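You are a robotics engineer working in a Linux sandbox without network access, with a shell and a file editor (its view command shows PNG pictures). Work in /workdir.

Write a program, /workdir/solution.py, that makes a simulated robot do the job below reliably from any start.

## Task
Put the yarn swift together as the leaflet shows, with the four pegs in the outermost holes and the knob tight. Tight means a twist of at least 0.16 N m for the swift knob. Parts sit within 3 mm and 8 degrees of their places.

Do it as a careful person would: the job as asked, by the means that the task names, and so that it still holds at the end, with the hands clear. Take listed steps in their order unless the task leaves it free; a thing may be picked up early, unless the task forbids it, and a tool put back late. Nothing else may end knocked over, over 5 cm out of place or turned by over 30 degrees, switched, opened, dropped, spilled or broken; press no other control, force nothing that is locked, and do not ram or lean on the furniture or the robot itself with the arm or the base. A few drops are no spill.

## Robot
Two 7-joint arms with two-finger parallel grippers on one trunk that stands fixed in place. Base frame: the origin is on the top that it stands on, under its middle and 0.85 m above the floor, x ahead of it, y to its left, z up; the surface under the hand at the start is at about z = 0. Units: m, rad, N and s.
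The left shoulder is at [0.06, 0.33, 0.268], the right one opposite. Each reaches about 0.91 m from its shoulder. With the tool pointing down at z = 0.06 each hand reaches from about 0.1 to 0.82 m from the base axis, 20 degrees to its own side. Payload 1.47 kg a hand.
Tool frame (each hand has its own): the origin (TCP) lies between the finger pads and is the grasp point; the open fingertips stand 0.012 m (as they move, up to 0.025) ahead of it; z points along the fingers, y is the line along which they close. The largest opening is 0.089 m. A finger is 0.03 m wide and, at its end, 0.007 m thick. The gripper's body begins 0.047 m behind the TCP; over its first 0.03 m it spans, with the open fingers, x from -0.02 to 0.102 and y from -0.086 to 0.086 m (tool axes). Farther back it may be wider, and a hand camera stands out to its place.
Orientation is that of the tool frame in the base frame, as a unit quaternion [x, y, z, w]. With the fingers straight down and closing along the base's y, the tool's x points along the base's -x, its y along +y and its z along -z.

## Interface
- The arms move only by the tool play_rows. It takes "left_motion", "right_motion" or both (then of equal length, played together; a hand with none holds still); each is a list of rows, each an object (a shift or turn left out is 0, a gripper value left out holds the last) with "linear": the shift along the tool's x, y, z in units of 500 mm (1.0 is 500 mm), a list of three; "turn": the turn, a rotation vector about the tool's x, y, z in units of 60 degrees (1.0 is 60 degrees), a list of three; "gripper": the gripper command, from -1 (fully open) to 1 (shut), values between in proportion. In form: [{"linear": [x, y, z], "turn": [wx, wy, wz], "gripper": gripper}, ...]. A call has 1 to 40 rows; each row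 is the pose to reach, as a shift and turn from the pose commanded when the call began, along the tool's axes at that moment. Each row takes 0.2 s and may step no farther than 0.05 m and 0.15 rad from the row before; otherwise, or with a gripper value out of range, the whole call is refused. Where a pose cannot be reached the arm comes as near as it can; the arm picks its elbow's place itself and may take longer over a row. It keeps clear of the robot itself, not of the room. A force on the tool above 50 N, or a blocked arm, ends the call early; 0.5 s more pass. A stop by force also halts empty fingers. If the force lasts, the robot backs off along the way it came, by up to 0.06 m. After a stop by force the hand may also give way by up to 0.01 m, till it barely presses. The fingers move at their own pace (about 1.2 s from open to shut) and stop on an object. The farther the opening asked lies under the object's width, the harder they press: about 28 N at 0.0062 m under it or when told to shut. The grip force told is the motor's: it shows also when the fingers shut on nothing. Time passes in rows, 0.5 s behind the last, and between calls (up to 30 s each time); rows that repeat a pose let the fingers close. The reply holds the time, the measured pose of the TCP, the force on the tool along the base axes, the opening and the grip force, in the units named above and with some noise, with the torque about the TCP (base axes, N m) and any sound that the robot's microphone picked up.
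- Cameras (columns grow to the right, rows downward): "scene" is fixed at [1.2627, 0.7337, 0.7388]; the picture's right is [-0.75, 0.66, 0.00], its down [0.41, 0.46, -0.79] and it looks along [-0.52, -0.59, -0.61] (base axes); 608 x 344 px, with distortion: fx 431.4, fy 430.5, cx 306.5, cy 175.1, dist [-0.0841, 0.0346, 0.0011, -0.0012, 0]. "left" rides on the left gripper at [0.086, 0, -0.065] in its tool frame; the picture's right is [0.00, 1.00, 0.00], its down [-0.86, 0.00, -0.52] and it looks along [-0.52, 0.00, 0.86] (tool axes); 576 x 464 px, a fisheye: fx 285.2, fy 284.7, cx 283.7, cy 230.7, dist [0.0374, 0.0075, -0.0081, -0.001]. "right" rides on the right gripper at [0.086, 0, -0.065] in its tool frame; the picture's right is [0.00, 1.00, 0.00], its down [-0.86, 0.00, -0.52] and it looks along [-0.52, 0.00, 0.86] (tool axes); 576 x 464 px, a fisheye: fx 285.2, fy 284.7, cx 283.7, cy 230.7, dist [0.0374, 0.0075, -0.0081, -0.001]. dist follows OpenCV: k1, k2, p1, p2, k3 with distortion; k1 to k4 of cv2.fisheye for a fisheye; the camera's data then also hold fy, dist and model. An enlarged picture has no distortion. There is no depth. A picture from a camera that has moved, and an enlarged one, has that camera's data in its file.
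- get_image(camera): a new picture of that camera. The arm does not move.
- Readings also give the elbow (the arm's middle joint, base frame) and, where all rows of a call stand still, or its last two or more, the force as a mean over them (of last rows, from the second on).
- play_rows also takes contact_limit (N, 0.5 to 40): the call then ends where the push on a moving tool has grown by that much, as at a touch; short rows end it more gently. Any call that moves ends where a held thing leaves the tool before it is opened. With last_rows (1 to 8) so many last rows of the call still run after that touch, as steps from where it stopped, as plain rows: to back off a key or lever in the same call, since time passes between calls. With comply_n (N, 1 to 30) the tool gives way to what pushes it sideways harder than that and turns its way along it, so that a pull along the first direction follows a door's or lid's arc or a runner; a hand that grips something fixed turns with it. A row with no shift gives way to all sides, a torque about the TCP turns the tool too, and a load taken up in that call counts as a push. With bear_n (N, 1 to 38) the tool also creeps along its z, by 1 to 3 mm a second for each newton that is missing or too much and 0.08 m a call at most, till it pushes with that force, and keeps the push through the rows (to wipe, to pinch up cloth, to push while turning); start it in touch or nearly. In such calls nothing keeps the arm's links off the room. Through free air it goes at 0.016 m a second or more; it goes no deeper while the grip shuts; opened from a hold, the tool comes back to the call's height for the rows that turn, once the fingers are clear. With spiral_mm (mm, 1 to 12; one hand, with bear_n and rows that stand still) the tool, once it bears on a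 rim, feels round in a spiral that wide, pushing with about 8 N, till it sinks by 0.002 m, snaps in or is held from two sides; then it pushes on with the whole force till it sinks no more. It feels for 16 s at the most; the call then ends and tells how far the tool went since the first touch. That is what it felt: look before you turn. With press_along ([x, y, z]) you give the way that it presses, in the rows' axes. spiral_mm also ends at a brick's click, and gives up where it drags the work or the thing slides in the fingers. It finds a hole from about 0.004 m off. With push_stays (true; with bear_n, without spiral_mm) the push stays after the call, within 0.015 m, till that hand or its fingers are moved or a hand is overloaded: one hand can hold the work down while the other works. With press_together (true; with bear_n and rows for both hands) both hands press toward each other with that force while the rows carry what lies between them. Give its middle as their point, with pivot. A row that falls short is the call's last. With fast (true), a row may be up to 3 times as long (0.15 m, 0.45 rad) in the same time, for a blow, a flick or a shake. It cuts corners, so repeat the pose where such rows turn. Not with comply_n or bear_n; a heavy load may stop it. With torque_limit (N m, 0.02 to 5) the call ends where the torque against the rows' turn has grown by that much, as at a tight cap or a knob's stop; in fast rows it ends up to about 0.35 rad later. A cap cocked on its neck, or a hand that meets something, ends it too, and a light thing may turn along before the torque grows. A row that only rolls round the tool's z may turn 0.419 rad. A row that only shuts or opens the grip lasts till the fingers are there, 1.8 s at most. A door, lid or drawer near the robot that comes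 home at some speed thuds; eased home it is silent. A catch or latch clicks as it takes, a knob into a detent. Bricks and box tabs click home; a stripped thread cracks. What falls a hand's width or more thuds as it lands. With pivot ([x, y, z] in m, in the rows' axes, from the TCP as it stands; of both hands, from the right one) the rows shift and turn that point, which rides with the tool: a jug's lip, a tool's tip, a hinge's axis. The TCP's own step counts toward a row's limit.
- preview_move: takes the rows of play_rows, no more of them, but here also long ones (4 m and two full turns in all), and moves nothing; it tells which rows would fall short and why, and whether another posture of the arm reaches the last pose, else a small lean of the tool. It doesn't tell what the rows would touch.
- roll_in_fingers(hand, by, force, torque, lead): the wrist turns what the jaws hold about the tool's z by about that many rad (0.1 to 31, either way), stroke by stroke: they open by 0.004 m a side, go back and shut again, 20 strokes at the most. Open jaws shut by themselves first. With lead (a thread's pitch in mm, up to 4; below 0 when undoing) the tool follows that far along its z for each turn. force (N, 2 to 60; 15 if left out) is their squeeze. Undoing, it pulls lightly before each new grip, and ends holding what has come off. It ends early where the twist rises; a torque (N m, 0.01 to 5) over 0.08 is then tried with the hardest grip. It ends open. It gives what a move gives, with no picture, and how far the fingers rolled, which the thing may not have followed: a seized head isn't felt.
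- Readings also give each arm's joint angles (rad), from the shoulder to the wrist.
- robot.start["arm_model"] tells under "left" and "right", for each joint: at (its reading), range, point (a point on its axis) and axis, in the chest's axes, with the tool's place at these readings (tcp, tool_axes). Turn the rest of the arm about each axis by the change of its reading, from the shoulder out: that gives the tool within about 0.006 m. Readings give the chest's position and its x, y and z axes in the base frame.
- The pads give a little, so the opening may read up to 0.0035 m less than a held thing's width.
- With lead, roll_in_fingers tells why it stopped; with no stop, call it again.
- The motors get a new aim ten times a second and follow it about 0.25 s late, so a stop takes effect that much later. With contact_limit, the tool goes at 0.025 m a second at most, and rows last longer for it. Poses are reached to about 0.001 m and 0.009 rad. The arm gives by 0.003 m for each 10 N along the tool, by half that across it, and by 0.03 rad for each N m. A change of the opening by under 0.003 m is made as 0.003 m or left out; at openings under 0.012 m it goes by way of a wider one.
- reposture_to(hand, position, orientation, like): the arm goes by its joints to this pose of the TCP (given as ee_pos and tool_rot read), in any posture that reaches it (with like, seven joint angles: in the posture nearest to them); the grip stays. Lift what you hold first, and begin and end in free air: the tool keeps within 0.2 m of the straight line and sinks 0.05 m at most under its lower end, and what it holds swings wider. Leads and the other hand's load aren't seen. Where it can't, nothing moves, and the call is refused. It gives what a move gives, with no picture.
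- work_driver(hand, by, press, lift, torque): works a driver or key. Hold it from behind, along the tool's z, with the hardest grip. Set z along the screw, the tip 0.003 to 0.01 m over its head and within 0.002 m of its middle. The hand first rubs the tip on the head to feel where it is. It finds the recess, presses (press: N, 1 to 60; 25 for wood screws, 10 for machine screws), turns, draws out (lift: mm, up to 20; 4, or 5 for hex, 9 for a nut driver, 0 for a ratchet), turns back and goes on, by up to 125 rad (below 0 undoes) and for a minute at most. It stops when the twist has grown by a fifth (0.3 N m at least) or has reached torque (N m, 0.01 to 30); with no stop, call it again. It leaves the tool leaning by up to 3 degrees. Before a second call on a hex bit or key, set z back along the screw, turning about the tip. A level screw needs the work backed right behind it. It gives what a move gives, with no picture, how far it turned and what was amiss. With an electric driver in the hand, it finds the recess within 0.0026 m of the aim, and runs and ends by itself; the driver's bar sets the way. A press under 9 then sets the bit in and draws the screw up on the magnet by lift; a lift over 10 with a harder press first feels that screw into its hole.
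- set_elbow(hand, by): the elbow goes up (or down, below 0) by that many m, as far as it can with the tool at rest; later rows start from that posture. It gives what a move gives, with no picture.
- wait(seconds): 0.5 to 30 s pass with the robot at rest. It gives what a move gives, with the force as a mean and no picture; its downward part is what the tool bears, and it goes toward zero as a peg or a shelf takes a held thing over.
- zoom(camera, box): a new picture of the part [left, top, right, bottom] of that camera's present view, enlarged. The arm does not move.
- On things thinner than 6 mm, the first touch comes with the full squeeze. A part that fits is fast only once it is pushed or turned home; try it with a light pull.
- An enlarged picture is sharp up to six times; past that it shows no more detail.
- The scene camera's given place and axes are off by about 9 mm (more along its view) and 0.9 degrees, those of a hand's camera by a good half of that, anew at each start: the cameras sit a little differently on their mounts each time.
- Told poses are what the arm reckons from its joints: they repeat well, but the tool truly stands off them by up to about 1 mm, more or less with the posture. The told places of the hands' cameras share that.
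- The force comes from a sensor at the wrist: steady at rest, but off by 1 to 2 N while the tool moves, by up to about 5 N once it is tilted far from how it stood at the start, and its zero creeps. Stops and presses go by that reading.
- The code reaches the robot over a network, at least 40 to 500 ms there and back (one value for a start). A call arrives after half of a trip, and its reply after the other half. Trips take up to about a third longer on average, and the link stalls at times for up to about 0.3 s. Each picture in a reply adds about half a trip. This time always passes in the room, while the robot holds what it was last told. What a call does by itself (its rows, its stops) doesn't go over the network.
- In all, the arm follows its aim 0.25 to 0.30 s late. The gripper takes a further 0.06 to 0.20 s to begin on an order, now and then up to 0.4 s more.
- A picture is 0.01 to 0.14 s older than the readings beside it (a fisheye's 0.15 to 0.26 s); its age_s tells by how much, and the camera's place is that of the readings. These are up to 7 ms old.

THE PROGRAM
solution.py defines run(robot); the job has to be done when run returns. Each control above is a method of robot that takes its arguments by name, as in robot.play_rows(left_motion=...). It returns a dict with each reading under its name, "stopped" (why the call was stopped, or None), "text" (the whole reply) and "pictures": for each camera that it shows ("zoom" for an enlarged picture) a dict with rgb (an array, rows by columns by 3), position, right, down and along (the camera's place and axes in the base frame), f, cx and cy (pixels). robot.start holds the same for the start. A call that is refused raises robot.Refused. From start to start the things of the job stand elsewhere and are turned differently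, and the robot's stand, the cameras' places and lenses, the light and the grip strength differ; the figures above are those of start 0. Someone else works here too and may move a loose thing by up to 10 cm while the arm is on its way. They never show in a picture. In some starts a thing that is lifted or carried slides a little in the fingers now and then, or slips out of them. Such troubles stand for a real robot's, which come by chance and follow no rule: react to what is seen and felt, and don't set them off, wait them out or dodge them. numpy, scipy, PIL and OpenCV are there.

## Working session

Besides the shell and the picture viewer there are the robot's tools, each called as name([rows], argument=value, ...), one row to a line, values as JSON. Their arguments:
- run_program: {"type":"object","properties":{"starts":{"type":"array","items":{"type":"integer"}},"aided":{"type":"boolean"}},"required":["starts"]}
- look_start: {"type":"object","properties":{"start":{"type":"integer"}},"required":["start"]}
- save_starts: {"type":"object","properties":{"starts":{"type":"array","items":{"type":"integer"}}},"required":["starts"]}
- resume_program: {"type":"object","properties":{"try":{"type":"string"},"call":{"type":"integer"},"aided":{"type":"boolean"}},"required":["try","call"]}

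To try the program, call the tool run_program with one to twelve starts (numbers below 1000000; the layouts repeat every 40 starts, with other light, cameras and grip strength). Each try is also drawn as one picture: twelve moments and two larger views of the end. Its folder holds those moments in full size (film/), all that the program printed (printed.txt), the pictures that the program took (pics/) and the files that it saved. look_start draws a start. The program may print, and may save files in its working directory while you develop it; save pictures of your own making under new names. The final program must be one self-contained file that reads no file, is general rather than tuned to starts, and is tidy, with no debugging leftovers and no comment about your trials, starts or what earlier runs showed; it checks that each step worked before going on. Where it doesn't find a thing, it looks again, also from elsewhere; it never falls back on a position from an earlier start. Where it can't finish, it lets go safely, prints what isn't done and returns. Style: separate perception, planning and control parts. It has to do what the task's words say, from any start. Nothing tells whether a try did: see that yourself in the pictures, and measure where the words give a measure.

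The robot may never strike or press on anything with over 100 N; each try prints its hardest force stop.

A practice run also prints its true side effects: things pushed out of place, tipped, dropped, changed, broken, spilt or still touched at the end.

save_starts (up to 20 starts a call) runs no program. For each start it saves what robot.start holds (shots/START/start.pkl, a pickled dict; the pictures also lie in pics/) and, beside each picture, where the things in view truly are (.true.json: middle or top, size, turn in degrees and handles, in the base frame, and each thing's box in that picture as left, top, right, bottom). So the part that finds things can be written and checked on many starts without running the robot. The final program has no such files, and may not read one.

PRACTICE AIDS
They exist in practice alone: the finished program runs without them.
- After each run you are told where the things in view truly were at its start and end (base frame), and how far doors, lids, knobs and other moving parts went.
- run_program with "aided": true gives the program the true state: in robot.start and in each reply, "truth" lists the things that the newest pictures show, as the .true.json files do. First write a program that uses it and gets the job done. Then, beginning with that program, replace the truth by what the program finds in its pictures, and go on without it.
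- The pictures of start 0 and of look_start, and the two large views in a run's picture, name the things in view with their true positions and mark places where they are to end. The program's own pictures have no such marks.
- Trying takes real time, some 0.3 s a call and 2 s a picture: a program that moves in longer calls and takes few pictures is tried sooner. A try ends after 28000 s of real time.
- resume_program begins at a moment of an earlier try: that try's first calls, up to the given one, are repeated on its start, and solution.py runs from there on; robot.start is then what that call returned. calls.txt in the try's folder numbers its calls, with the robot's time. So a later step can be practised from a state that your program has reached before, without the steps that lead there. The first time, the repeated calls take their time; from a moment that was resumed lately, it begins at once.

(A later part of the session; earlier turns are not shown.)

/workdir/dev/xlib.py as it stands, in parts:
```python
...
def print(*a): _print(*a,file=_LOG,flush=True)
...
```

```bash
cd /workdir && ls -la . dev src && cat dev/kin0.py
```

```text
.:
total 4508
drwxr-xr-x  8 agent agent    4096 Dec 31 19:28 .
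drwxr-xr-x 22 root  root     4096 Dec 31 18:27 ..
drwxr-xr-x  2 agent agent    4096 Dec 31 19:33 dev
-rw-r--r--  1 agent agent     545 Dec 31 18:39 dump.py
-rw-r--r--  1 agent agent 1880418 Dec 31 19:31 m1.png
-rw-r--r--  1 agent agent 2670742 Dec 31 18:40 m2.png
drwxr-xr-x  2 agent agent    4096 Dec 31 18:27 pics
drwxr-xr-x 14 agent agent    4096 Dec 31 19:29 runs
drwxr-xr-x 42 agent agent    4096 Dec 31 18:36 shots
-rw-r--r--  1 agent agent   12687 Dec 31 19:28 solution.py
drwxr-xr-x  2 agent agent    4096 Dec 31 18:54 src
drwxr-xr-x  3 agent agent    4096 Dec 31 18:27 start0

dev:
total 84
drwxr-xr-x 2 agent agent 4096 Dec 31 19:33 .
drwxr-xr-x 8 agent agent 4096 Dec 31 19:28 ..
-rw-r--r-- 1 agent agent  256 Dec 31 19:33 corr0.npy
-rw-r--r-- 1 agent agent 1381 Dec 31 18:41 e1.py
-rw-r--r-- 1 agent agent 1207 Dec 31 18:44 e2.py
-rw-r--r-- 1 agent agent 1818 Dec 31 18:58 e3.py
-rw-r--r-- 1 agent agent  651 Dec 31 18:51 e4.py
-rw-r--r-- 1 agent agent  934 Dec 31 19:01 e5.py
-rw-r--r-- 1 agent agent  886 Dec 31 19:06 e6.py
-rw-r--r-- 1 agent agent 2499 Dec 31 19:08 e7.py
-rw-r--r-- 1 agent agent  603 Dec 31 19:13 e8.py
-rw-r--r-- 1 agent agent 1572 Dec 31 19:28 e9.py
-rw-r--r-- 1 agent agent 4296 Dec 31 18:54 kin0.py
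-rw-r--r-- 1 agent agent  202 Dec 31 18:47 last.sh
-rw-r--r-- 1 agent agent  599 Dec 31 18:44 mont.py
-rw-r--r-- 1 agent agent 2313 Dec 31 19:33 t_cal.py
-rw-r--r-- 1 agent agent  881 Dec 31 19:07 t_grip.py
-rw-r--r-- 1 agent agent  717 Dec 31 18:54 t_kin.py
-rw-r--r-- 1 agent agent 6809 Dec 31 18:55 xlib.py

src:
total 8
drwxr-xr-x 2 agent agent 4096 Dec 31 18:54 .
drwxr-xr-x 8 agent agent 4096 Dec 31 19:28 ..
UP = np.array([0.0, 0.0, 1.0])
def unit(v):
    v = np.asarray(v, float)
    return v / np.maximum(np.linalg.norm(v, axis=-1, keepdims=True), 1e-12)
def spin(axis, angle):
    v = np.asarray(axis, float) * np.asarray(angle, float)[..., None]
    return Rot.from_rotvec(v.reshape(-1, 3)).as_matrix().reshape(v.shape[:-1] + (3, 3))
def apply(R, v):
    return np.einsum('...ij,...j->...i', R, v)
def dot(a, b):
    return np.sum(a * b, axis=-1)
def angle_about(axis, a, b):
    return np.arctan2(dot(axis, np.cross(a, b)), dot(a, b) - dot(a, axis) * dot(b, axis))
def wrap(a):
    return (a + np.pi) % (2 * np.pi) - np.pi

class Kinematics:
    def __init__(self, start, side):
        model = start['arm_model'][side]
        chest = np.array(start['chest axes']).T
        self.outward = 1.0 if side == 'left' else -1.0
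        self.q0 = np.array(model['at'])
        self.low, self.high = np.array(model['range']).T
        self.points = np.array(model['point']) @ chest.T + start['chest position']
        self.axes = unit(np.array(model['axis']) @ chest.T)
        self.tool_p = chest @ model['tcp'] + start['chest position']
        self.tool_R = Rot.from_matrix(chest @ np.array(model['tool_axes']).T).as_matrix()
        self.shoulder = self.points[0]
    def frames(self, q):
        q = np.asarray(q, float)
        R = np.broadcast_to(np.eye(3), q.shape[:-1] + (3, 3)); t = np.zeros(q.shape[:-1] + (3,))
        out = []
        for j in range(7):
            turn = spin(self.axes[j], q[..., j] - self.q0[j])
            t = t + apply(R, self.points[j] - apply(turn, self.points[j])); R = R @ turn
            out.append((R, t))
        return out
    def tool(self, q):
        R, t = self.frames(q)[-1]
        return apply(R, self.tool_p) + t, R @ self.tool_R
    def postures(self, p, R, count=240):
        a, S, E, W, F = self.axes, self.shoulder, self.points[3], self.points[4], self.points[6]
        d7 = np.linspace(self.low[6], self.high[6], count) - self.q0[6]
        G = R @ self.tool_R.T
        back = spin(a[6], -d7)
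        R6 = G @ back
        reach = (apply(back, W - F) + F - self.tool_p) @ G.T + p - S
        u, v = W - E, S - E
        u_in, v_in = u - a[3] * (u @ a[3]), v - a[3] * (v @ a[3])
        cos4 = (u @ u + v @ v - 2 * (u @ a[3]) * (v @ a[3]) - dot(reach, reach)) / (2 * np.linalg.norm(u_in) * np.linalg.norm(v_in))
        keep = np.abs(cos4) < 1
        if not keep.any(): return np.zeros((0, 7))
        d7, R6, reach = d7[keep], R6[keep], unit(reach[keep])
        fold = angle_about(a[3], u, v)
        d4 = fold - np.sign(fold) * np.arccos(cos4[keep])
        R4 = spin(a[3], d4)
        bent = unit(apply(R4, u) - v)
        aim = spin(unit(np.cross(bent, reach)), np.arccos(np.clip(dot(bent, reach), -1, 1)))
        a5, a6 = apply(aim @ R4, a[4]), apply(R6, a[5])
        along = dot(a5, reach) * dot(a6, reach)
        A, B = dot(a5, a6) - along, dot(np.cross(reach, a5), a6)
        ratio = (a[4] @ a[5] - along) / np.maximum(np.hypot(A, B), 1e-9)
        found = []
        for branch in (1, -1):
            R3 = spin(reach, np.arctan2(B, A) + branch * np.arccos(np.clip(ratio, -1, 1))) @ aim
            upper = apply(R3, a[2])
            for sign in (1, -1):
                d1 = angle_about(a[0], a[1], sign * np.cross(a[0], upper))
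                R1 = spin(a[0], d1)
                d2 = angle_about(a[1], a[2], apply(R1.swapaxes(1, 2), upper))
                d3 = angle_about(a[2], a[1], apply((R1 @ spin(a[1], d2)).swapaxes(1, 2) @ R3, a[1]))
                rest = (R3 @ R4).swapaxes(1, 2) @ R6
                d5 = angle_about(a[4], a[5], apply(rest, a[5]))
                d6 = angle_about(a[5], a[4], apply(spin(a[4], -d5) @ rest, a[4]))
                q = np.stack([d1, d2, d3, d4, d5, d6, d7], -1) + self.q0
                middle = (self.low + self.high) / 2
                q = wrap(q - middle) + middle
                found.append(q[(np.abs(ratio) < 1) & np.all((q > self.low) & (q < self.high), -1)])
        return np.concatenate(found)
    def joints(self, q):
        f = self.frames(q)
        return [apply(f[j][0], self.points[j]) + f[j][1] for j in (3, 4, 6)]
    def swivel(self, q):
        E, W, F = self.joints(q)
        return -self.outward * angle_about(unit(W - self.shoulder), UP, E - self.shoulder)
```

```bash
cd /workdir && cat dev/xlib.py && cat dev/t_cal.py && cat dev/mont.py && cat dev/last.sh
```

```text
MODEL0={'arm_model': {'left': {'at': [1.32977, -0.85591, -0.94475, 2.21814, -0.65729, 1.52804, -2.51537], 'range': [[-3.05433, 3.05433], [-2.02458, 2.05949], [-3.05433, 3.05433], [-0.05236, 3.15905], [-3.05433, 3.05433], [-1.65806, 3.10669], [-3.05433, 3.05433]], 'point': [[0.06, 0.33, 0.0], [0.06, 0.33, 0.0], [0.0072, 0.5449, 0.1921], [0.0533, 0.5354, 0.2153], [0.3605, 0.3718, 0.262], [0.3605, 0.3718, 0.262], [0.422, 0.3271, 0.1651]], 'axis': [[0.0, 0.0, -1.0], [0.9711, 0.2386, 0.0], [0.1802, -0.7334, -0.6555], [0.4422, 0.6557, -0.612], [-0.8095, 0.5855, 0.0424], [0.586, 0.8103, -0.002], [0.0008, 0.0018, 1.0]], 'slides': [False, False, False, False, False, False, False], 'tcp':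 [0.4219, 0.3268, 0.0153], 'tool_axes': [[-1.0, -0.0002, 0.0008], [-0.0002, 1.0, -0.0018], [-0.0008, -0.0018, -1.0]]}, 'right': {'at': [0.04887, 0.38868, 0.62046, 1.44286, -0.22637, 1.38178, -2.46493], 'range': [[-3.05433, 3.05433], [-2.02458, 2.05949], [-3.05433, 3.05433], [-0.05236, 3.15905], [-3.05433, 3.05433], [-1.65806, 3.10669], [-3.05433, 3.05433]], 'point': [[0.06, -0.33, 0.0], [0.06, -0.33, 0.0], [0.1709, -0.3246, 0.2712], [0.2089, -0.2921, 0.255], [0.4932, -0.0862, 0.2649], [0.4932, -0.0862, 0.2649], [0.5525, -0.0386, 0.1679]], 'axis': [[0.0, 0.0, 1.0], [-0.0489, 0.9988, 0.0], [0.3785, 0.0185, 0.9254], [-0.5772, 0.7863, 0.2204], [0.7659, 0.6149, -0.1878], [-0.6261, 0.7798, -0.0001], [0.0002, 0.0, -1.0]], 'slides': [False, False, False, False, False, False, False], 'tcp': [0.5525, -0.0386, 0.0181], 'tool_axes': [[-1.0, 0.0002, -0.0002], [0.0002, 1.0, 0.0], [0.0002, 0.0, -1.0]]}}, 'chest axes': [[1.0, 0.0, 0.0], [0.0, 1.0, 0.0], [0.0, 0.0, 1.0]], 'chest position': [-0.0, -0.0001, 0.2679]}
import numpy as np
from scipy.spatial.transform import Rotation as Rot
_LOG=open('log.txt','w')
_print=print
def print(*a): _print(*a,file=_LOG,flush=True)
np.set_printoptions(precision=4, suppress=True, linewidth=200)

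def toolR(yaw, tilt=0.0):
    """yaw: heading (deg) of the direction -x_tool (the way the camera looks); tilt: fingers lean towards that heading."""
    R0 = np.diag([-1., 1., -1.])
    return Rot.from_euler('z', yaw, degrees=True).as_matrix() @ Rot.from_euler('y', -tilt, degrees=True).as_matrix() @ R0

class X:
    def __init__(s, robot):
        s.r = robot; s.model = dict(MODEL0);  s.last = robot.start; s.truth = robot.start.get('truth')
    def upd(s, rep):
        if 'left_ee_pos' in rep: s.last = rep
        if rep.get('truth'): s.truth = rep['truth']
        return rep
    def pose(s, h):
        return np.array(s.last[h+'_ee_pos']), Rot.from_quat(s.last[h+'_tool_rot']).as_matrix()
    def rows(s, h, way, step=0.04, turn=0.13, grip=None, hold=0):
        p0, R0 = s.pose(h); pa, Ra = p0, R0; rows = []
        for p, R in way:
            p = np.array(p, float); R = Ra if R is None else R
            w = Rot.from_matrix(Ra.T @ R).as_rotvec()
            n = max(1, int(np.ceil(max(np.linalg.norm(p-pa)/step, np.linalg.norm(w)/turn))))
            for i in range(1, n+1):
                pi = pa + (p-pa)*i/n; Ri = Ra @ Rot.from_rotvec(w*i/n).as_matrix()
                row = {'linear': list(R0.T@(pi-p0)/0.5), 'turn': list(Rot.from_matrix(R0.T@Ri).as_rotvec()/np.radians(60))}
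                if grip is not None: row['gripper'] = 1-2*grip/0.0889
                rows.append(row)
            pa, Ra = p, R
        return rows + [rows[-1]]*hold
    def move(s, h, p, R=None, step=0.04, turn=0.13, grip=None, hold=0, say='', quiet=False, **kw):
        rep = s.upd(s.r.play_rows(**{h+'_motion': s.rows(h, [(p, R)], step, turn, grip, hold)}, **kw))
        (quiet and not rep['stopped'] and 'reach' not in rep['text']) or s.say(h, say or 'move', p); return rep
    def rel(s, h, d, **kw):
        return s.move(h, s.pose(h)[0]+np.array(d), **kw)
    def fine(s, h, p, R=None, **kw):
        s.move(h, p, R, **kw); return s.move(h, p, R)
    def grip(s, h, w):
        rep = s.upd(s.r.play_rows(**{h+'_motion': [{'gripper': float(np.clip(1-2*w/0.0889,-1,1))}]})); s.say(h, 'grip'); return rep
    def wait(s, h, t=0.5):
        rep = s.upd(s.r.wait(seconds=t)); s.say(h, 'wait'); return rep
    def say(s, h, tag, p=None):
        l = s.last
        print(f"{l['time']:.0f} {tag} pos={l[h+'_ee_pos']}", '' if p is None else f"err={np.round((np.array(l[h+'_ee_pos'])-p)*1000,1)}", f"F={l[h+'_contact_force']} M={l[h+'_moment']} w={l[h+'_width']} g={l[h+'_grip_force']} stop={l['stopped']}", s.extra(l))
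    def extra(s, l):
        return ' | '.join(x for x in l['text'].split('\n') if not x.startswith(('left_', 'right_', 'time', 'chest','left joints','right joints','hardest','stops so')))
    def things(s, cam='scene', names=('swift','washer')):
        rep = s.upd(s.r.get_image(camera=cam))
        t = s.truth
        t = t['things'] if isinstance(t, dict) and 'things' in t else t
        return [x for x in t if any(n in x['name'] for n in names)]
    def step(s, h, d=(0,0,0), n=1, hold=0, w=(0,0,0), say='step', **kw):
        R = s.pose(h)[1]
        rows = [{'linear': list(R.T@np.array(d)*i/n/0.5), 'turn': list(R.T@np.array(w)*i/n/np.radians(60))} for i in range(1, n+1)]
        rep = s.upd(s.r.play_rows(**{h+'_motion': rows+[rows[-1]]*hold}, **kw)); s.say(h, say); return rep
    def zoom_at(s, h, p, half=50):
        pos, R = s.pose(h)
        c = pos + R@[0.086,0,-0.065]; A = R@np.array([[0,1,0],[-0.856,0,-0.517],[-0.517,0,0.856]]).T
        v = A.T@(np.array(p)-c); th = np.arctan2(np.hypot(*v[:2]), v[2]); uv = v[:2]/np.hypot(*v[:2])*th*(1+0.0374*th**2)*285+[284,231]
        return s.upd(s.r.zoom(camera=h, box=[int(uv[0]-half), int(uv[1]-half), int(uv[0]+half), int(uv[1]+half)]))
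    def go(s, h, p, R=None, **kw):
        return s.move(h, p, R, quiet=True, **kw)
    def travel(s, h, p, R, sw=20):
        k = Kinematics(s.model, h); Q = k.postures(np.array(p,float), R, 720); q = np.array(s.last[h+'_joint angles'])
        margin = np.minimum(Q-k.low, k.high-Q).min(1)
        cost = np.abs(np.degrees(k.swivel(Q))-sw)/20 + np.abs(Q-q)[:,:6].max(1)*0.5 + 10*np.maximum(0,0.3-margin) + 3*(np.abs(Q[:,2])>1.6)
        best = Q[np.argmin(cost)]
        rep = s.upd(s.r.reposture_to(hand=h, position=[float(v) for v in p], orientation=list(Rot.from_matrix(R).as_quat()), like=list(best)))
        q2 = np.array(rep[h+'_joint angles'])
        print(f"{rep['time']:.0f} travel", np.round(p,3), 'q', q2, 'dq %.2f'%np.abs(q2-best).max(), 'sw %.0f'%np.degrees(k.swivel(q2)), rep['stopped'] or '', s.extra(rep))
    def sw(s, h):
        print('   q', s.last[h+'_joint angles'], 'sw %.0f'%np.degrees(Kinematics(s.model, h).swivel(np.array(s.last[h+'_joint angles']))))
    def show(s, cam='scene', names=('swift','washer')):
        for x in s.things(cam, names): print('    ', x['name'], x['centre'], x.get('yaw'), x.get('tilt'), x.get('foot_top_z'))
import pickle,glob,cv2,numpy as np
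from scipy.spatial.transform import Rotation as Rot
from scipy.optimize import least_squares
np.set_printoptions(precision=4,suppress=True,linewidth=180)
def pose(p,R):
    T=np.eye(4);T[:3,:3]=R;T[:3,3]=p;return T
def camT(c): return pose(c['position'],Rot.from_matrix(np.array([c['right'],c['down'],c['along']]).T).as_matrix())
def toolT(r,h): return pose(r[h+'_ee_pos'],Rot.from_quat(r[h+'_tool_rot']).as_matrix())
if __name__=='__main__':
    for s in range(0,40,5):
        st=pickle.load(open(f'shots/{s}/start.pkl','rb'))
        for h in ('left','right'):
            c=st['pictures'][h]; M=np.linalg.inv(toolT(st,h))@camT(c); print(s,h,M[:3,3],M[:3,2],M[:3,0],c['f'],c['cx'],c['cy'],c['rgb'].shape[:2]) if h=='left' or s==5 else 0
    D=pickle.load(open('runs/014_start0/data.pkl','rb'))
    obs=[]
    for d in D:
        if d['tag']!='wide': continue
        c=d['pic']; T=camT(c); g=c['rgb'][...,0].astype('f4')
        for cx,cy,z in [(0.75,0.282,0.029),(0.55,0.34,0.029)]:
            for k,r in enumerate([-0.18,-0.145,-0.11,0.11,0.145,0.18]):
                v=(np.array([cx+r,cy,z])-T[:3,3])@T[:3,:3]; u=v[:2]/v[2]*c['f']+[c['cx'],c['cy']]
                if not(30<u.min() and u.max()<546 and v[2]>0): continue
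                x0,y0=(u-28).astype(int); w=g[y0:y0+56,x0:x0+56]; wood=np.percentile(w,80)
                n,l,st_,ce=cv2.connectedComponentsWithStats((w<wood*0.72).astype('u1'))
                ok=[i for i in range(1,n) if 60<st_[i,4]<900 and st_[i,0]>0 and st_[i,1]>0 and st_[i,0]+st_[i,2]<56 and st_[i,1]+st_[i,3]<56]
                if ok:
                    i=min(ok,key=lambda i:np.hypot(*(ce[i]-28))); obs.append((T,c,cx,cy,k,ce[i]+[x0,y0]))
    def res(x):
        C=pose(x[:3],Rot.from_rotvec(x[3:6]).as_matrix()); rr=[-x[6],-x[7],-x[8],x[8],x[7],x[6]]; o=[]
        for T,c,cx,cy,k,u in obs:
            T2=T@C; v=(np.array([cx+rr[k],cy,0.029])-T2[:3,3])@T2[:3,:3]; o+=list((v[:2]/v[2]+(np.array([c['cx'],c['cy']])-u)/c['f'])*v[2]*1000)
        return np.array(o)
    r=least_squares(res,[0]*6+[0.18,0.145,0.11],loss='soft_l1',f_scale=0.3,x_scale=1e-3); print(len(obs),r.x[:3]*1000,np.degrees(r.x[3:6]),r.x[6:],np.median(np.abs(r.fun)),np.abs(r.fun).max())
    np.save('dev/corr0.npy',pose(r.x[:3],Rot.from_rotvec(r.x[3:6]).as_matrix()))
import sys,glob
from PIL import Image, ImageDraw
def mont(fs,out='/workdir/m1.png',cols=3,w=480):
    ims=[Image.open(f).convert('RGB') for f in fs]
    ims=[i.resize((w,int(i.height*w/i.width))) for i in ims]
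    h=max(i.height for i in ims); cols=min(cols,len(ims))
    im=Image.new('RGB',(w*cols,h*((len(ims)+cols-1)//cols)))
    for k,(i,f) in enumerate(zip(ims,fs)):
        ImageDraw.Draw(i).text((3,3),f.split('/')[-1],fill=(255,0,255)); im.paste(i,(w*(k%cols),h*(k//cols)))
    im.save(out)
if __name__=='__main__':
    a=sys.argv[1:]; cols=int(a[0]); w=int(a[1]); mont(a[2:],cols=cols,w=w)
d=$(ls -d /workdir/runs/* | tail -1); echo $d; f=$(find $d -name log.txt); cut -c1-${W:-240} $f; ls $d/pics/*zoom.png >/dev/null 2>&1 && python3 /workdir/dev/mont.py ${1:-4} ${2:-400} $d/pics/*zoom.png
```

View /workdir/start0/pics/000_scene.png

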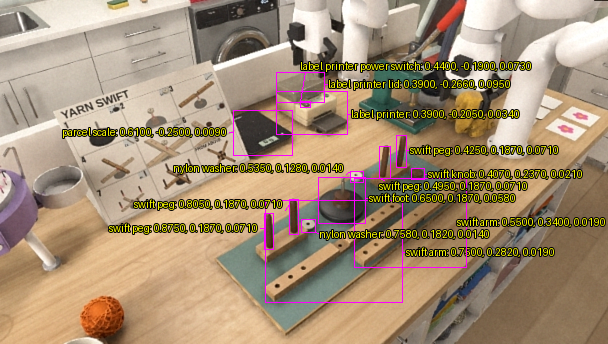

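```bash
cd /workdir && ls runs/014_start0 runs/014_start0/pics | head -60; ls shots/3 shots/3/pics; python3 - <<'E'
import json
t=json.load(open('shots/3/pics/000_scene.true.json'))
print(type(t)); 
t=t['things'] if isinstance(t,dict) else t
for x in t: print({k:v for k,v in x.items() if k!='box'})
E
```

```text
runs/014_start0:
calls.txt
data.pkl
film
film.png
log.txt
pics
printed.txt
solution.py

runs/014_start0/pics:
000_left.json
000_left.png
000_right.json
000_right.png
000_scene.json
000_scene.png
003_zoom.json
003_zoom.png
006_zoom.json
006_zoom.png
014_zoom.json
014_zoom.png
017_zoom.json
017_zoom.png
021_zoom.json
021_zoom.png
024_zoom.json
024_zoom.png
028_left.json
028_left.png
029_zoom.json
029_zoom.png
032_left.json
032_left.png
033_zoom.json
033_zoom.png
037_left.json
037_left.png
038_zoom.json
038_zoom.png
042_left.json
042_left.png
043_zoom.json
043_zoom.png
046_left.json
046_left.png
047_zoom.json
047_zoom.png
052_zoom.json
052_zoom.png
055_zoom.json
055_zoom.png
059_zoom.json
059_zoom.png
063_zoom.json
063_zoom.png
067_zoom.json
067_zoom.png
071_zoom.json
shots/3:
pics
start.pkl

shots/3/pics:
000_left.json
000_left.png
000_left.true.json
000_right.json
000_right.png
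000_right.true.json
000_scene.json
000_scene.png
000_scene.true.json
<class 'dict'>
{'name': 'swift arm', 'centre': [0.19, -0.235, 0.019], 'size': [0.4, 0.03, 0.02], 'yaw': -45.0, 'tilt': 0, 'foot_top_z': [0.009, 0.029]}
{'name': 'swift arm', 'centre': [0.29, -0.417, 0.019], 'size': [0.4, 0.03, 0.02], 'yaw': -45.0, 'tilt': 180, 'foot_top_z': [0.009, 0.029]}
{'name': 'nylon washer', 'centre': [0.267, -0.147, 0.014], 'size': [0.034, 0.034, 0.01], 'yaw': -28.0, 'tilt': 0, 'foot_top_z': [0.009, 0.019]}
{'name': 'nylon washer', 'centre': [0.581, -0.388, 0.013], 'size': [0.034, 0.034, 0.01], 'yaw': 35.0, 'tilt': 29, 'foot_top_z': [-0.001, 0.027]}
{'name': 'swift peg', 'centre': [0.168, -0.079, 0.071], 'size': [0.017, 0.017, 0.113], 'yaw': -45.0, 'tilt': 0, 'foot_top_z': [0.014, 0.127]}
{'name': 'swift peg', 'centre': [0.218, -0.129, 0.071], 'size': [0.017, 0.017, 0.113], 'yaw': -45.0, 'tilt': 0, 'foot_top_z': [0.014, 0.127]}
{'name': 'swift peg', 'centre': [0.437, -0.348, 0.071], 'size': [0.017, 0.017, 0.113], 'yaw': -45.0, 'tilt': 0, 'foot_top_z': [0.014, 0.127]}
{'name': 'swift peg', 'centre': [0.486, -0.397, 0.071], 'size': [0.017, 0.017, 0.113], 'yaw': -45.0, 'tilt': 0, 'foot_top_z': [0.014, 0.127]}
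{'name': 'swift knob', 'centre': [0.47, -0.286, 0.021], 'size': [0.034, 0.034, 0.023], 'yaw': -83.0, 'tilt': 0, 'foot_top_z': [0.009, 0.032]}
{'name': 'eyelet press lever', 'centre': [0.76, -0.485, 0.299], 'handles': [[0.718, -0.527, 0.378]], 'moves': 'turns', 'axis': [0.71, -0.71, 0.0], 'pivot': [0.827, -0.417, 0.185], 'now': -0.0, 'shut_open': [0.0, 50.0]}
{'name': 'parcel scale tare button', 'centre': [0.643, -0.057, 0.019], 'handles': [[0.643, -0.057, 0.021]], 'moves': 'slides', 'axis': [0.0, 0.0, -1.0], 'now': -0.0, 'shut_open': [0.0, 0.002]}
{'name': 'swift kit board', 'centre': [0.288, -0.277, 0.016], 'size': [0.66, 0.25, 0.031], 'yaw': -45.0, 'tilt': 0, 'foot_top_z': [0.0, 0.031]}
{'name': 'swift foot', 'centre': [0.327, -0.238, 0.058], 'size': [0.116, 0.116, 0.098], 'yaw': -45.0, 'tilt': 0, 'foot_top_z': [0.009, 0.107]}
{'name': 'yarn swift leaflet', 'centre': [0.453, 0.269, 0.133], 'size': [0.42, 0.193, 0.265], 'yaw': -46.0, 'tilt': 0, 'foot_top_z': [0.0, 0.265]}
{'name': 'parcel scale', 'centre': [0.665, 0.042, 0.009], 'size': [0.17, 0.22, 0.018], 'yaw': -45.0, 'tilt': 0, 'foot_top_z': [0.0, 0.018]}
{'name': 'label printer power switch', 'centre': [0.742, -0.12, 0.073], 'handles': [[0.734, -0.128, 0.075]], 'moves': 'turns', 'axis': [-0.71, 0.71, 0.0], 'pivot': [0.742, -0.12, 0.072], 'now': -7.0, 'shut_open': [-7.0, 7.0]}
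```

```bash
cd /workdir && python3 - <<'E'
import pickle,numpy as np
from PIL import Image, ImageDraw
D=pickle.load(open('runs/014_start0/data.pkl','rb'))
for i,d in enumerate(D): print(i,d['tag'],d['hand'],d['pic']['rgb'].shape,round(d['pic']['f']),round(d['pic']['cx']),round(d['pic']['cy']),d['read'][d['hand']+'_width'],d['read'][d['hand']+'_ee_pos'])
sel=[0,1,3,6,7,9]+list(range(16,len(D)))
W=330;cols=5
im=Image.new('RGB',(W*cols,W*((len(sel)+cols-1)//cols)))
for k,i in enumerate(sel):
    a=Image.fromarray(D[i]['pic']['rgb']).resize((W,W)); ImageDraw.Draw(a).text((3,3),f"{i} {D[i]['tag']}",fill=(255,0,255)); im.paste(a,(W*(k%cols),W*(k//cols)))
im.save('m1.png')
print({k:v for k,v in D[6]['pic'].items() if k!='rgb'})
print({k:v for k,v in D[7]['pic'].items() if k!='rgb'})
st=pickle.load(open('shots/3/start.pkl','rb')); print(st.keys()); print({k:v for k,v in st['pictures']['scene'].items() if k!='rgb'})
E
```

```text
0 fingers right (576, 576, 3) 345 287 103 0.0888 [0.5524, -0.0386, 0.2859]
1 fingers right (576, 576, 3) 558 287 24 0.05 [0.5524, -0.0386, 0.2859]
2 fingers left (576, 576, 3) 345 287 103 0.07 [0.6001, 0.2701, 0.2]
3 fingers left (576, 576, 3) 558 287 24 0.05 [0.6001, 0.2701, 0.1999]
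4 fingers left (576, 576, 3) 558 287 24 0.03 [0.6001, 0.2701, 0.1999]
5 fingers left (576, 576, 3) 345 287 103 0.0883 [0.6001, 0.2701, 0.1998]
6 raw left (464, 576, 3) 285 284 231 0.0883 [0.6003, 0.27, 0.1999]
7 wide left (576, 576, 3) 430 287 434 0.0883 [0.6003, 0.27, 0.1999]
8 raw left (464, 576, 3) 285 284 231 0.0883 [0.6002, 0.2702, 0.1998]
9 wide left (576, 576, 3) 430 287 434 0.0883 [0.6002, 0.2702, 0.1998]
10 raw left (464, 576, 3) 285 284 231 0.0883 [0.5997, 0.2697, 0.2003]
11 wide left (576, 576, 3) 430 287 434 0.0883 [0.5997, 0.2697, 0.2003]
12 raw left (464, 576, 3) 285 284 231 0.0883 [0.5999, 0.2696, 0.2003]
13 wide left (576, 576, 3) 430 287 434 0.0883 [0.5999, 0.2696, 0.2003]
14 raw left (464, 576, 3) 285 284 231 0.0883 [0.5999, 0.2701, 0.2]
15 wide left (576, 576, 3) 430 287 434 0.0883 [0.5999, 0.2701, 0.2]
16 foot left (576, 576, 3) 657 287 195 0.0883 [0.6855, 0.1521, 0.17]
17 foot left (576, 576, 3) 658 290 197 0.0883 [0.6674, 0.2338, 0.1703]
18 knob left (576, 576, 3) 1749 292 592 0.0883 [0.4066, 0.2375, 0.1702]
19 knob left (576, 576, 3) 1749 286 586 0.0883 [0.4067, 0.237, 0.1697]
20 washer left (576, 576, 3) 1747 292 598 0.0883 [0.535, 0.1279, 0.1695]
21 peg left (576, 576, 3) 642 290 149 0.0883 [0.4336, 0.138, 0.17]
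22 peg left (576, 576, 3) 668 290 236 0.0883 [0.4601, 0.2369, 0.1696]
23 arm left (576, 576, 3) 826 290 429 0.0883 [0.39, 0.3405, 0.1697]
24 arm left (576, 576, 3) 774 498 464 0.0883 [0.6999, 0.282, 0.1701]
{'position': array([0.5567, 0.1955, 0.2645]), 'right': array([-0.865 ,  0.5018, -0.0029]), 'down': array([0.4289, 0.7423, 0.5149]), 'along': array([ 0.2605,  0.4441, -0.8573]), 'f': 285.2, 'cx': 283.7, 'cy': 230.7, 'fy': 284.7, 'dist': array([ 0.0374,  0.0075, -0.0081, -0.001 ]), 'model': 'fisheye', 'age_s': 0.193}
{'position': array([0.5567, 0.1955, 0.2645]), 'right': array([-0.8649,  0.5018, -0.0029]), 'down': array([0.4289, 0.7423, 0.5148]), 'along': array([ 0.2605,  0.4441, -0.8573]), 'f': 430.4, 'cx': 287.1, 'cy': 434.1, 'age_s': 0.213}
dict_keys(['stopped', 'text', 'time', 'left_ee_pos', 'left_tool_rot', 'left_contact_force', 'left_moment', 'left_width', 'left_grip_force', 'left_joint angles', 'left_elbow', 'right_ee_pos', 'right_tool_rot', 'right_contact_force', 'right_moment', 'right_width', 'right_grip_force', 'right_joint angles', 'right_elbow', 'chest position', 'chest axes', 'pictures', 'arm_model'])
{'position': array([ 0.3766, -1.0646,  1.1432]), 'right': array([0.9922, 0.1249, 0.    ]), 'down': array([ 0.0953, -0.7565, -0.6471]), 'along': array([-0.0808,  0.642 , -0.7624]), 'f': 431.4, 'cx': 306.5, 'cy': 175.1, 'fy': 430.5, 'dist': array([-0.0841,  0.0346,  0.0011, -0.0012,  0.    ]), 'model': 'radial', 'age_s': 0.05}
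```

View /workdir/m1.png

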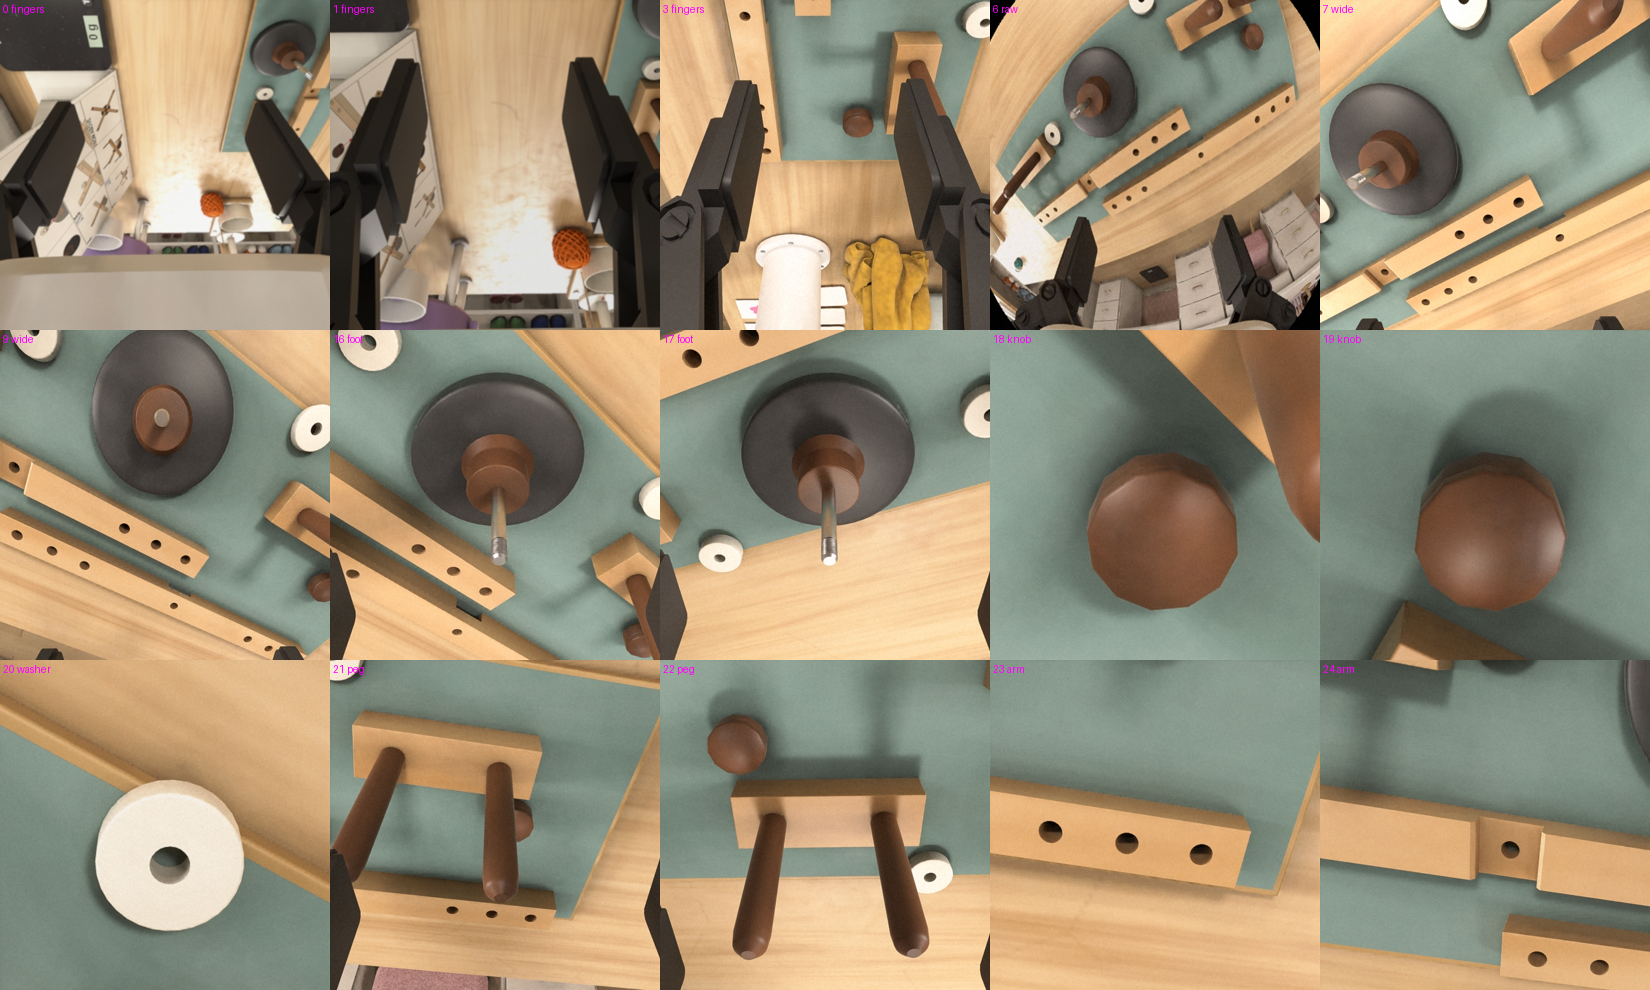

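```bash
cd /workdir && python3 - <<'E'
import pickle,numpy as np,cv2
from PIL import Image
D=pickle.load(open('runs/014_start0/data.pkl','rb'))
def g(a): return (255*(a/255.)**0.55).astype('u1')
a=cv2.resize(g(D[3]['pic']['rgb'][110:576,0:230]),None,fx=2.2,fy=2.2,interpolation=cv2.INTER_CUBIC)
b=cv2.resize(g(D[5]['pic']['rgb'][150:470,0:180]),None,fx=3.2,fy=3.2,interpolation=cv2.INTER_CUBIC)
c=cv2.resize(g(D[4]['pic']['rgb'][100:566,40:290]),None,fx=2.2,fy=2.2,interpolation=cv2.INTER_CUBIC)
h=min(x.shape[0] for x in (a,b,c))
Image.fromarray(np.hstack([a[:h],b[:h],c[:h]])).save('m1.png')
E
```

```text
(no output)
```

View /workdir/m1.png

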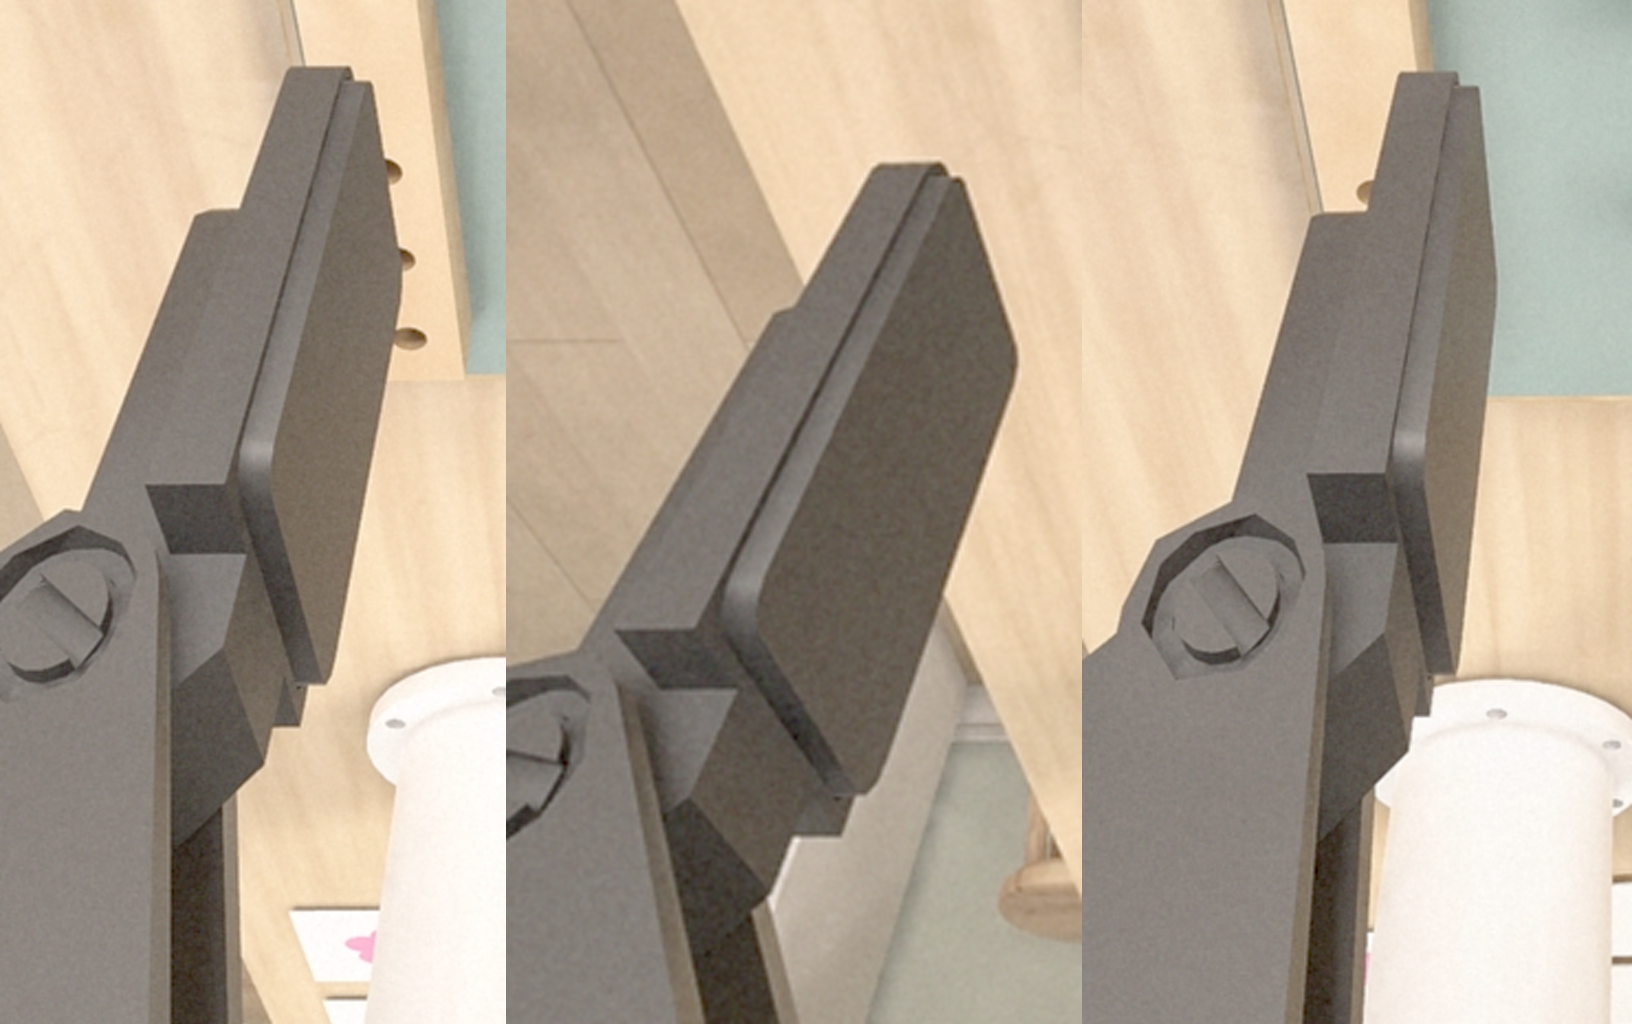

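```bash
cd /workdir && python3 - <<'E'
import pickle,numpy as np,cv2
from PIL import Image, ImageDraw
B=[3,4,6,12,13,24,27,30,38]
W,H=200,161
im=Image.new('RGB',(W*8,H*5))
for s in range(40):
    st=pickle.load(open(f'shots/{s}/start.pkl','rb'))
    a=Image.fromarray(st['pictures']['right' if s in B else 'left']['rgb']).resize((W,H),Image.LANCZOS); ImageDraw.Draw(a).text((3,3),str(s),fill=(255,0,255)); im.paste(a,(W*(s%8),H*(s//8)))
im.save('m1.png')
E
```

```text
(no output)
```

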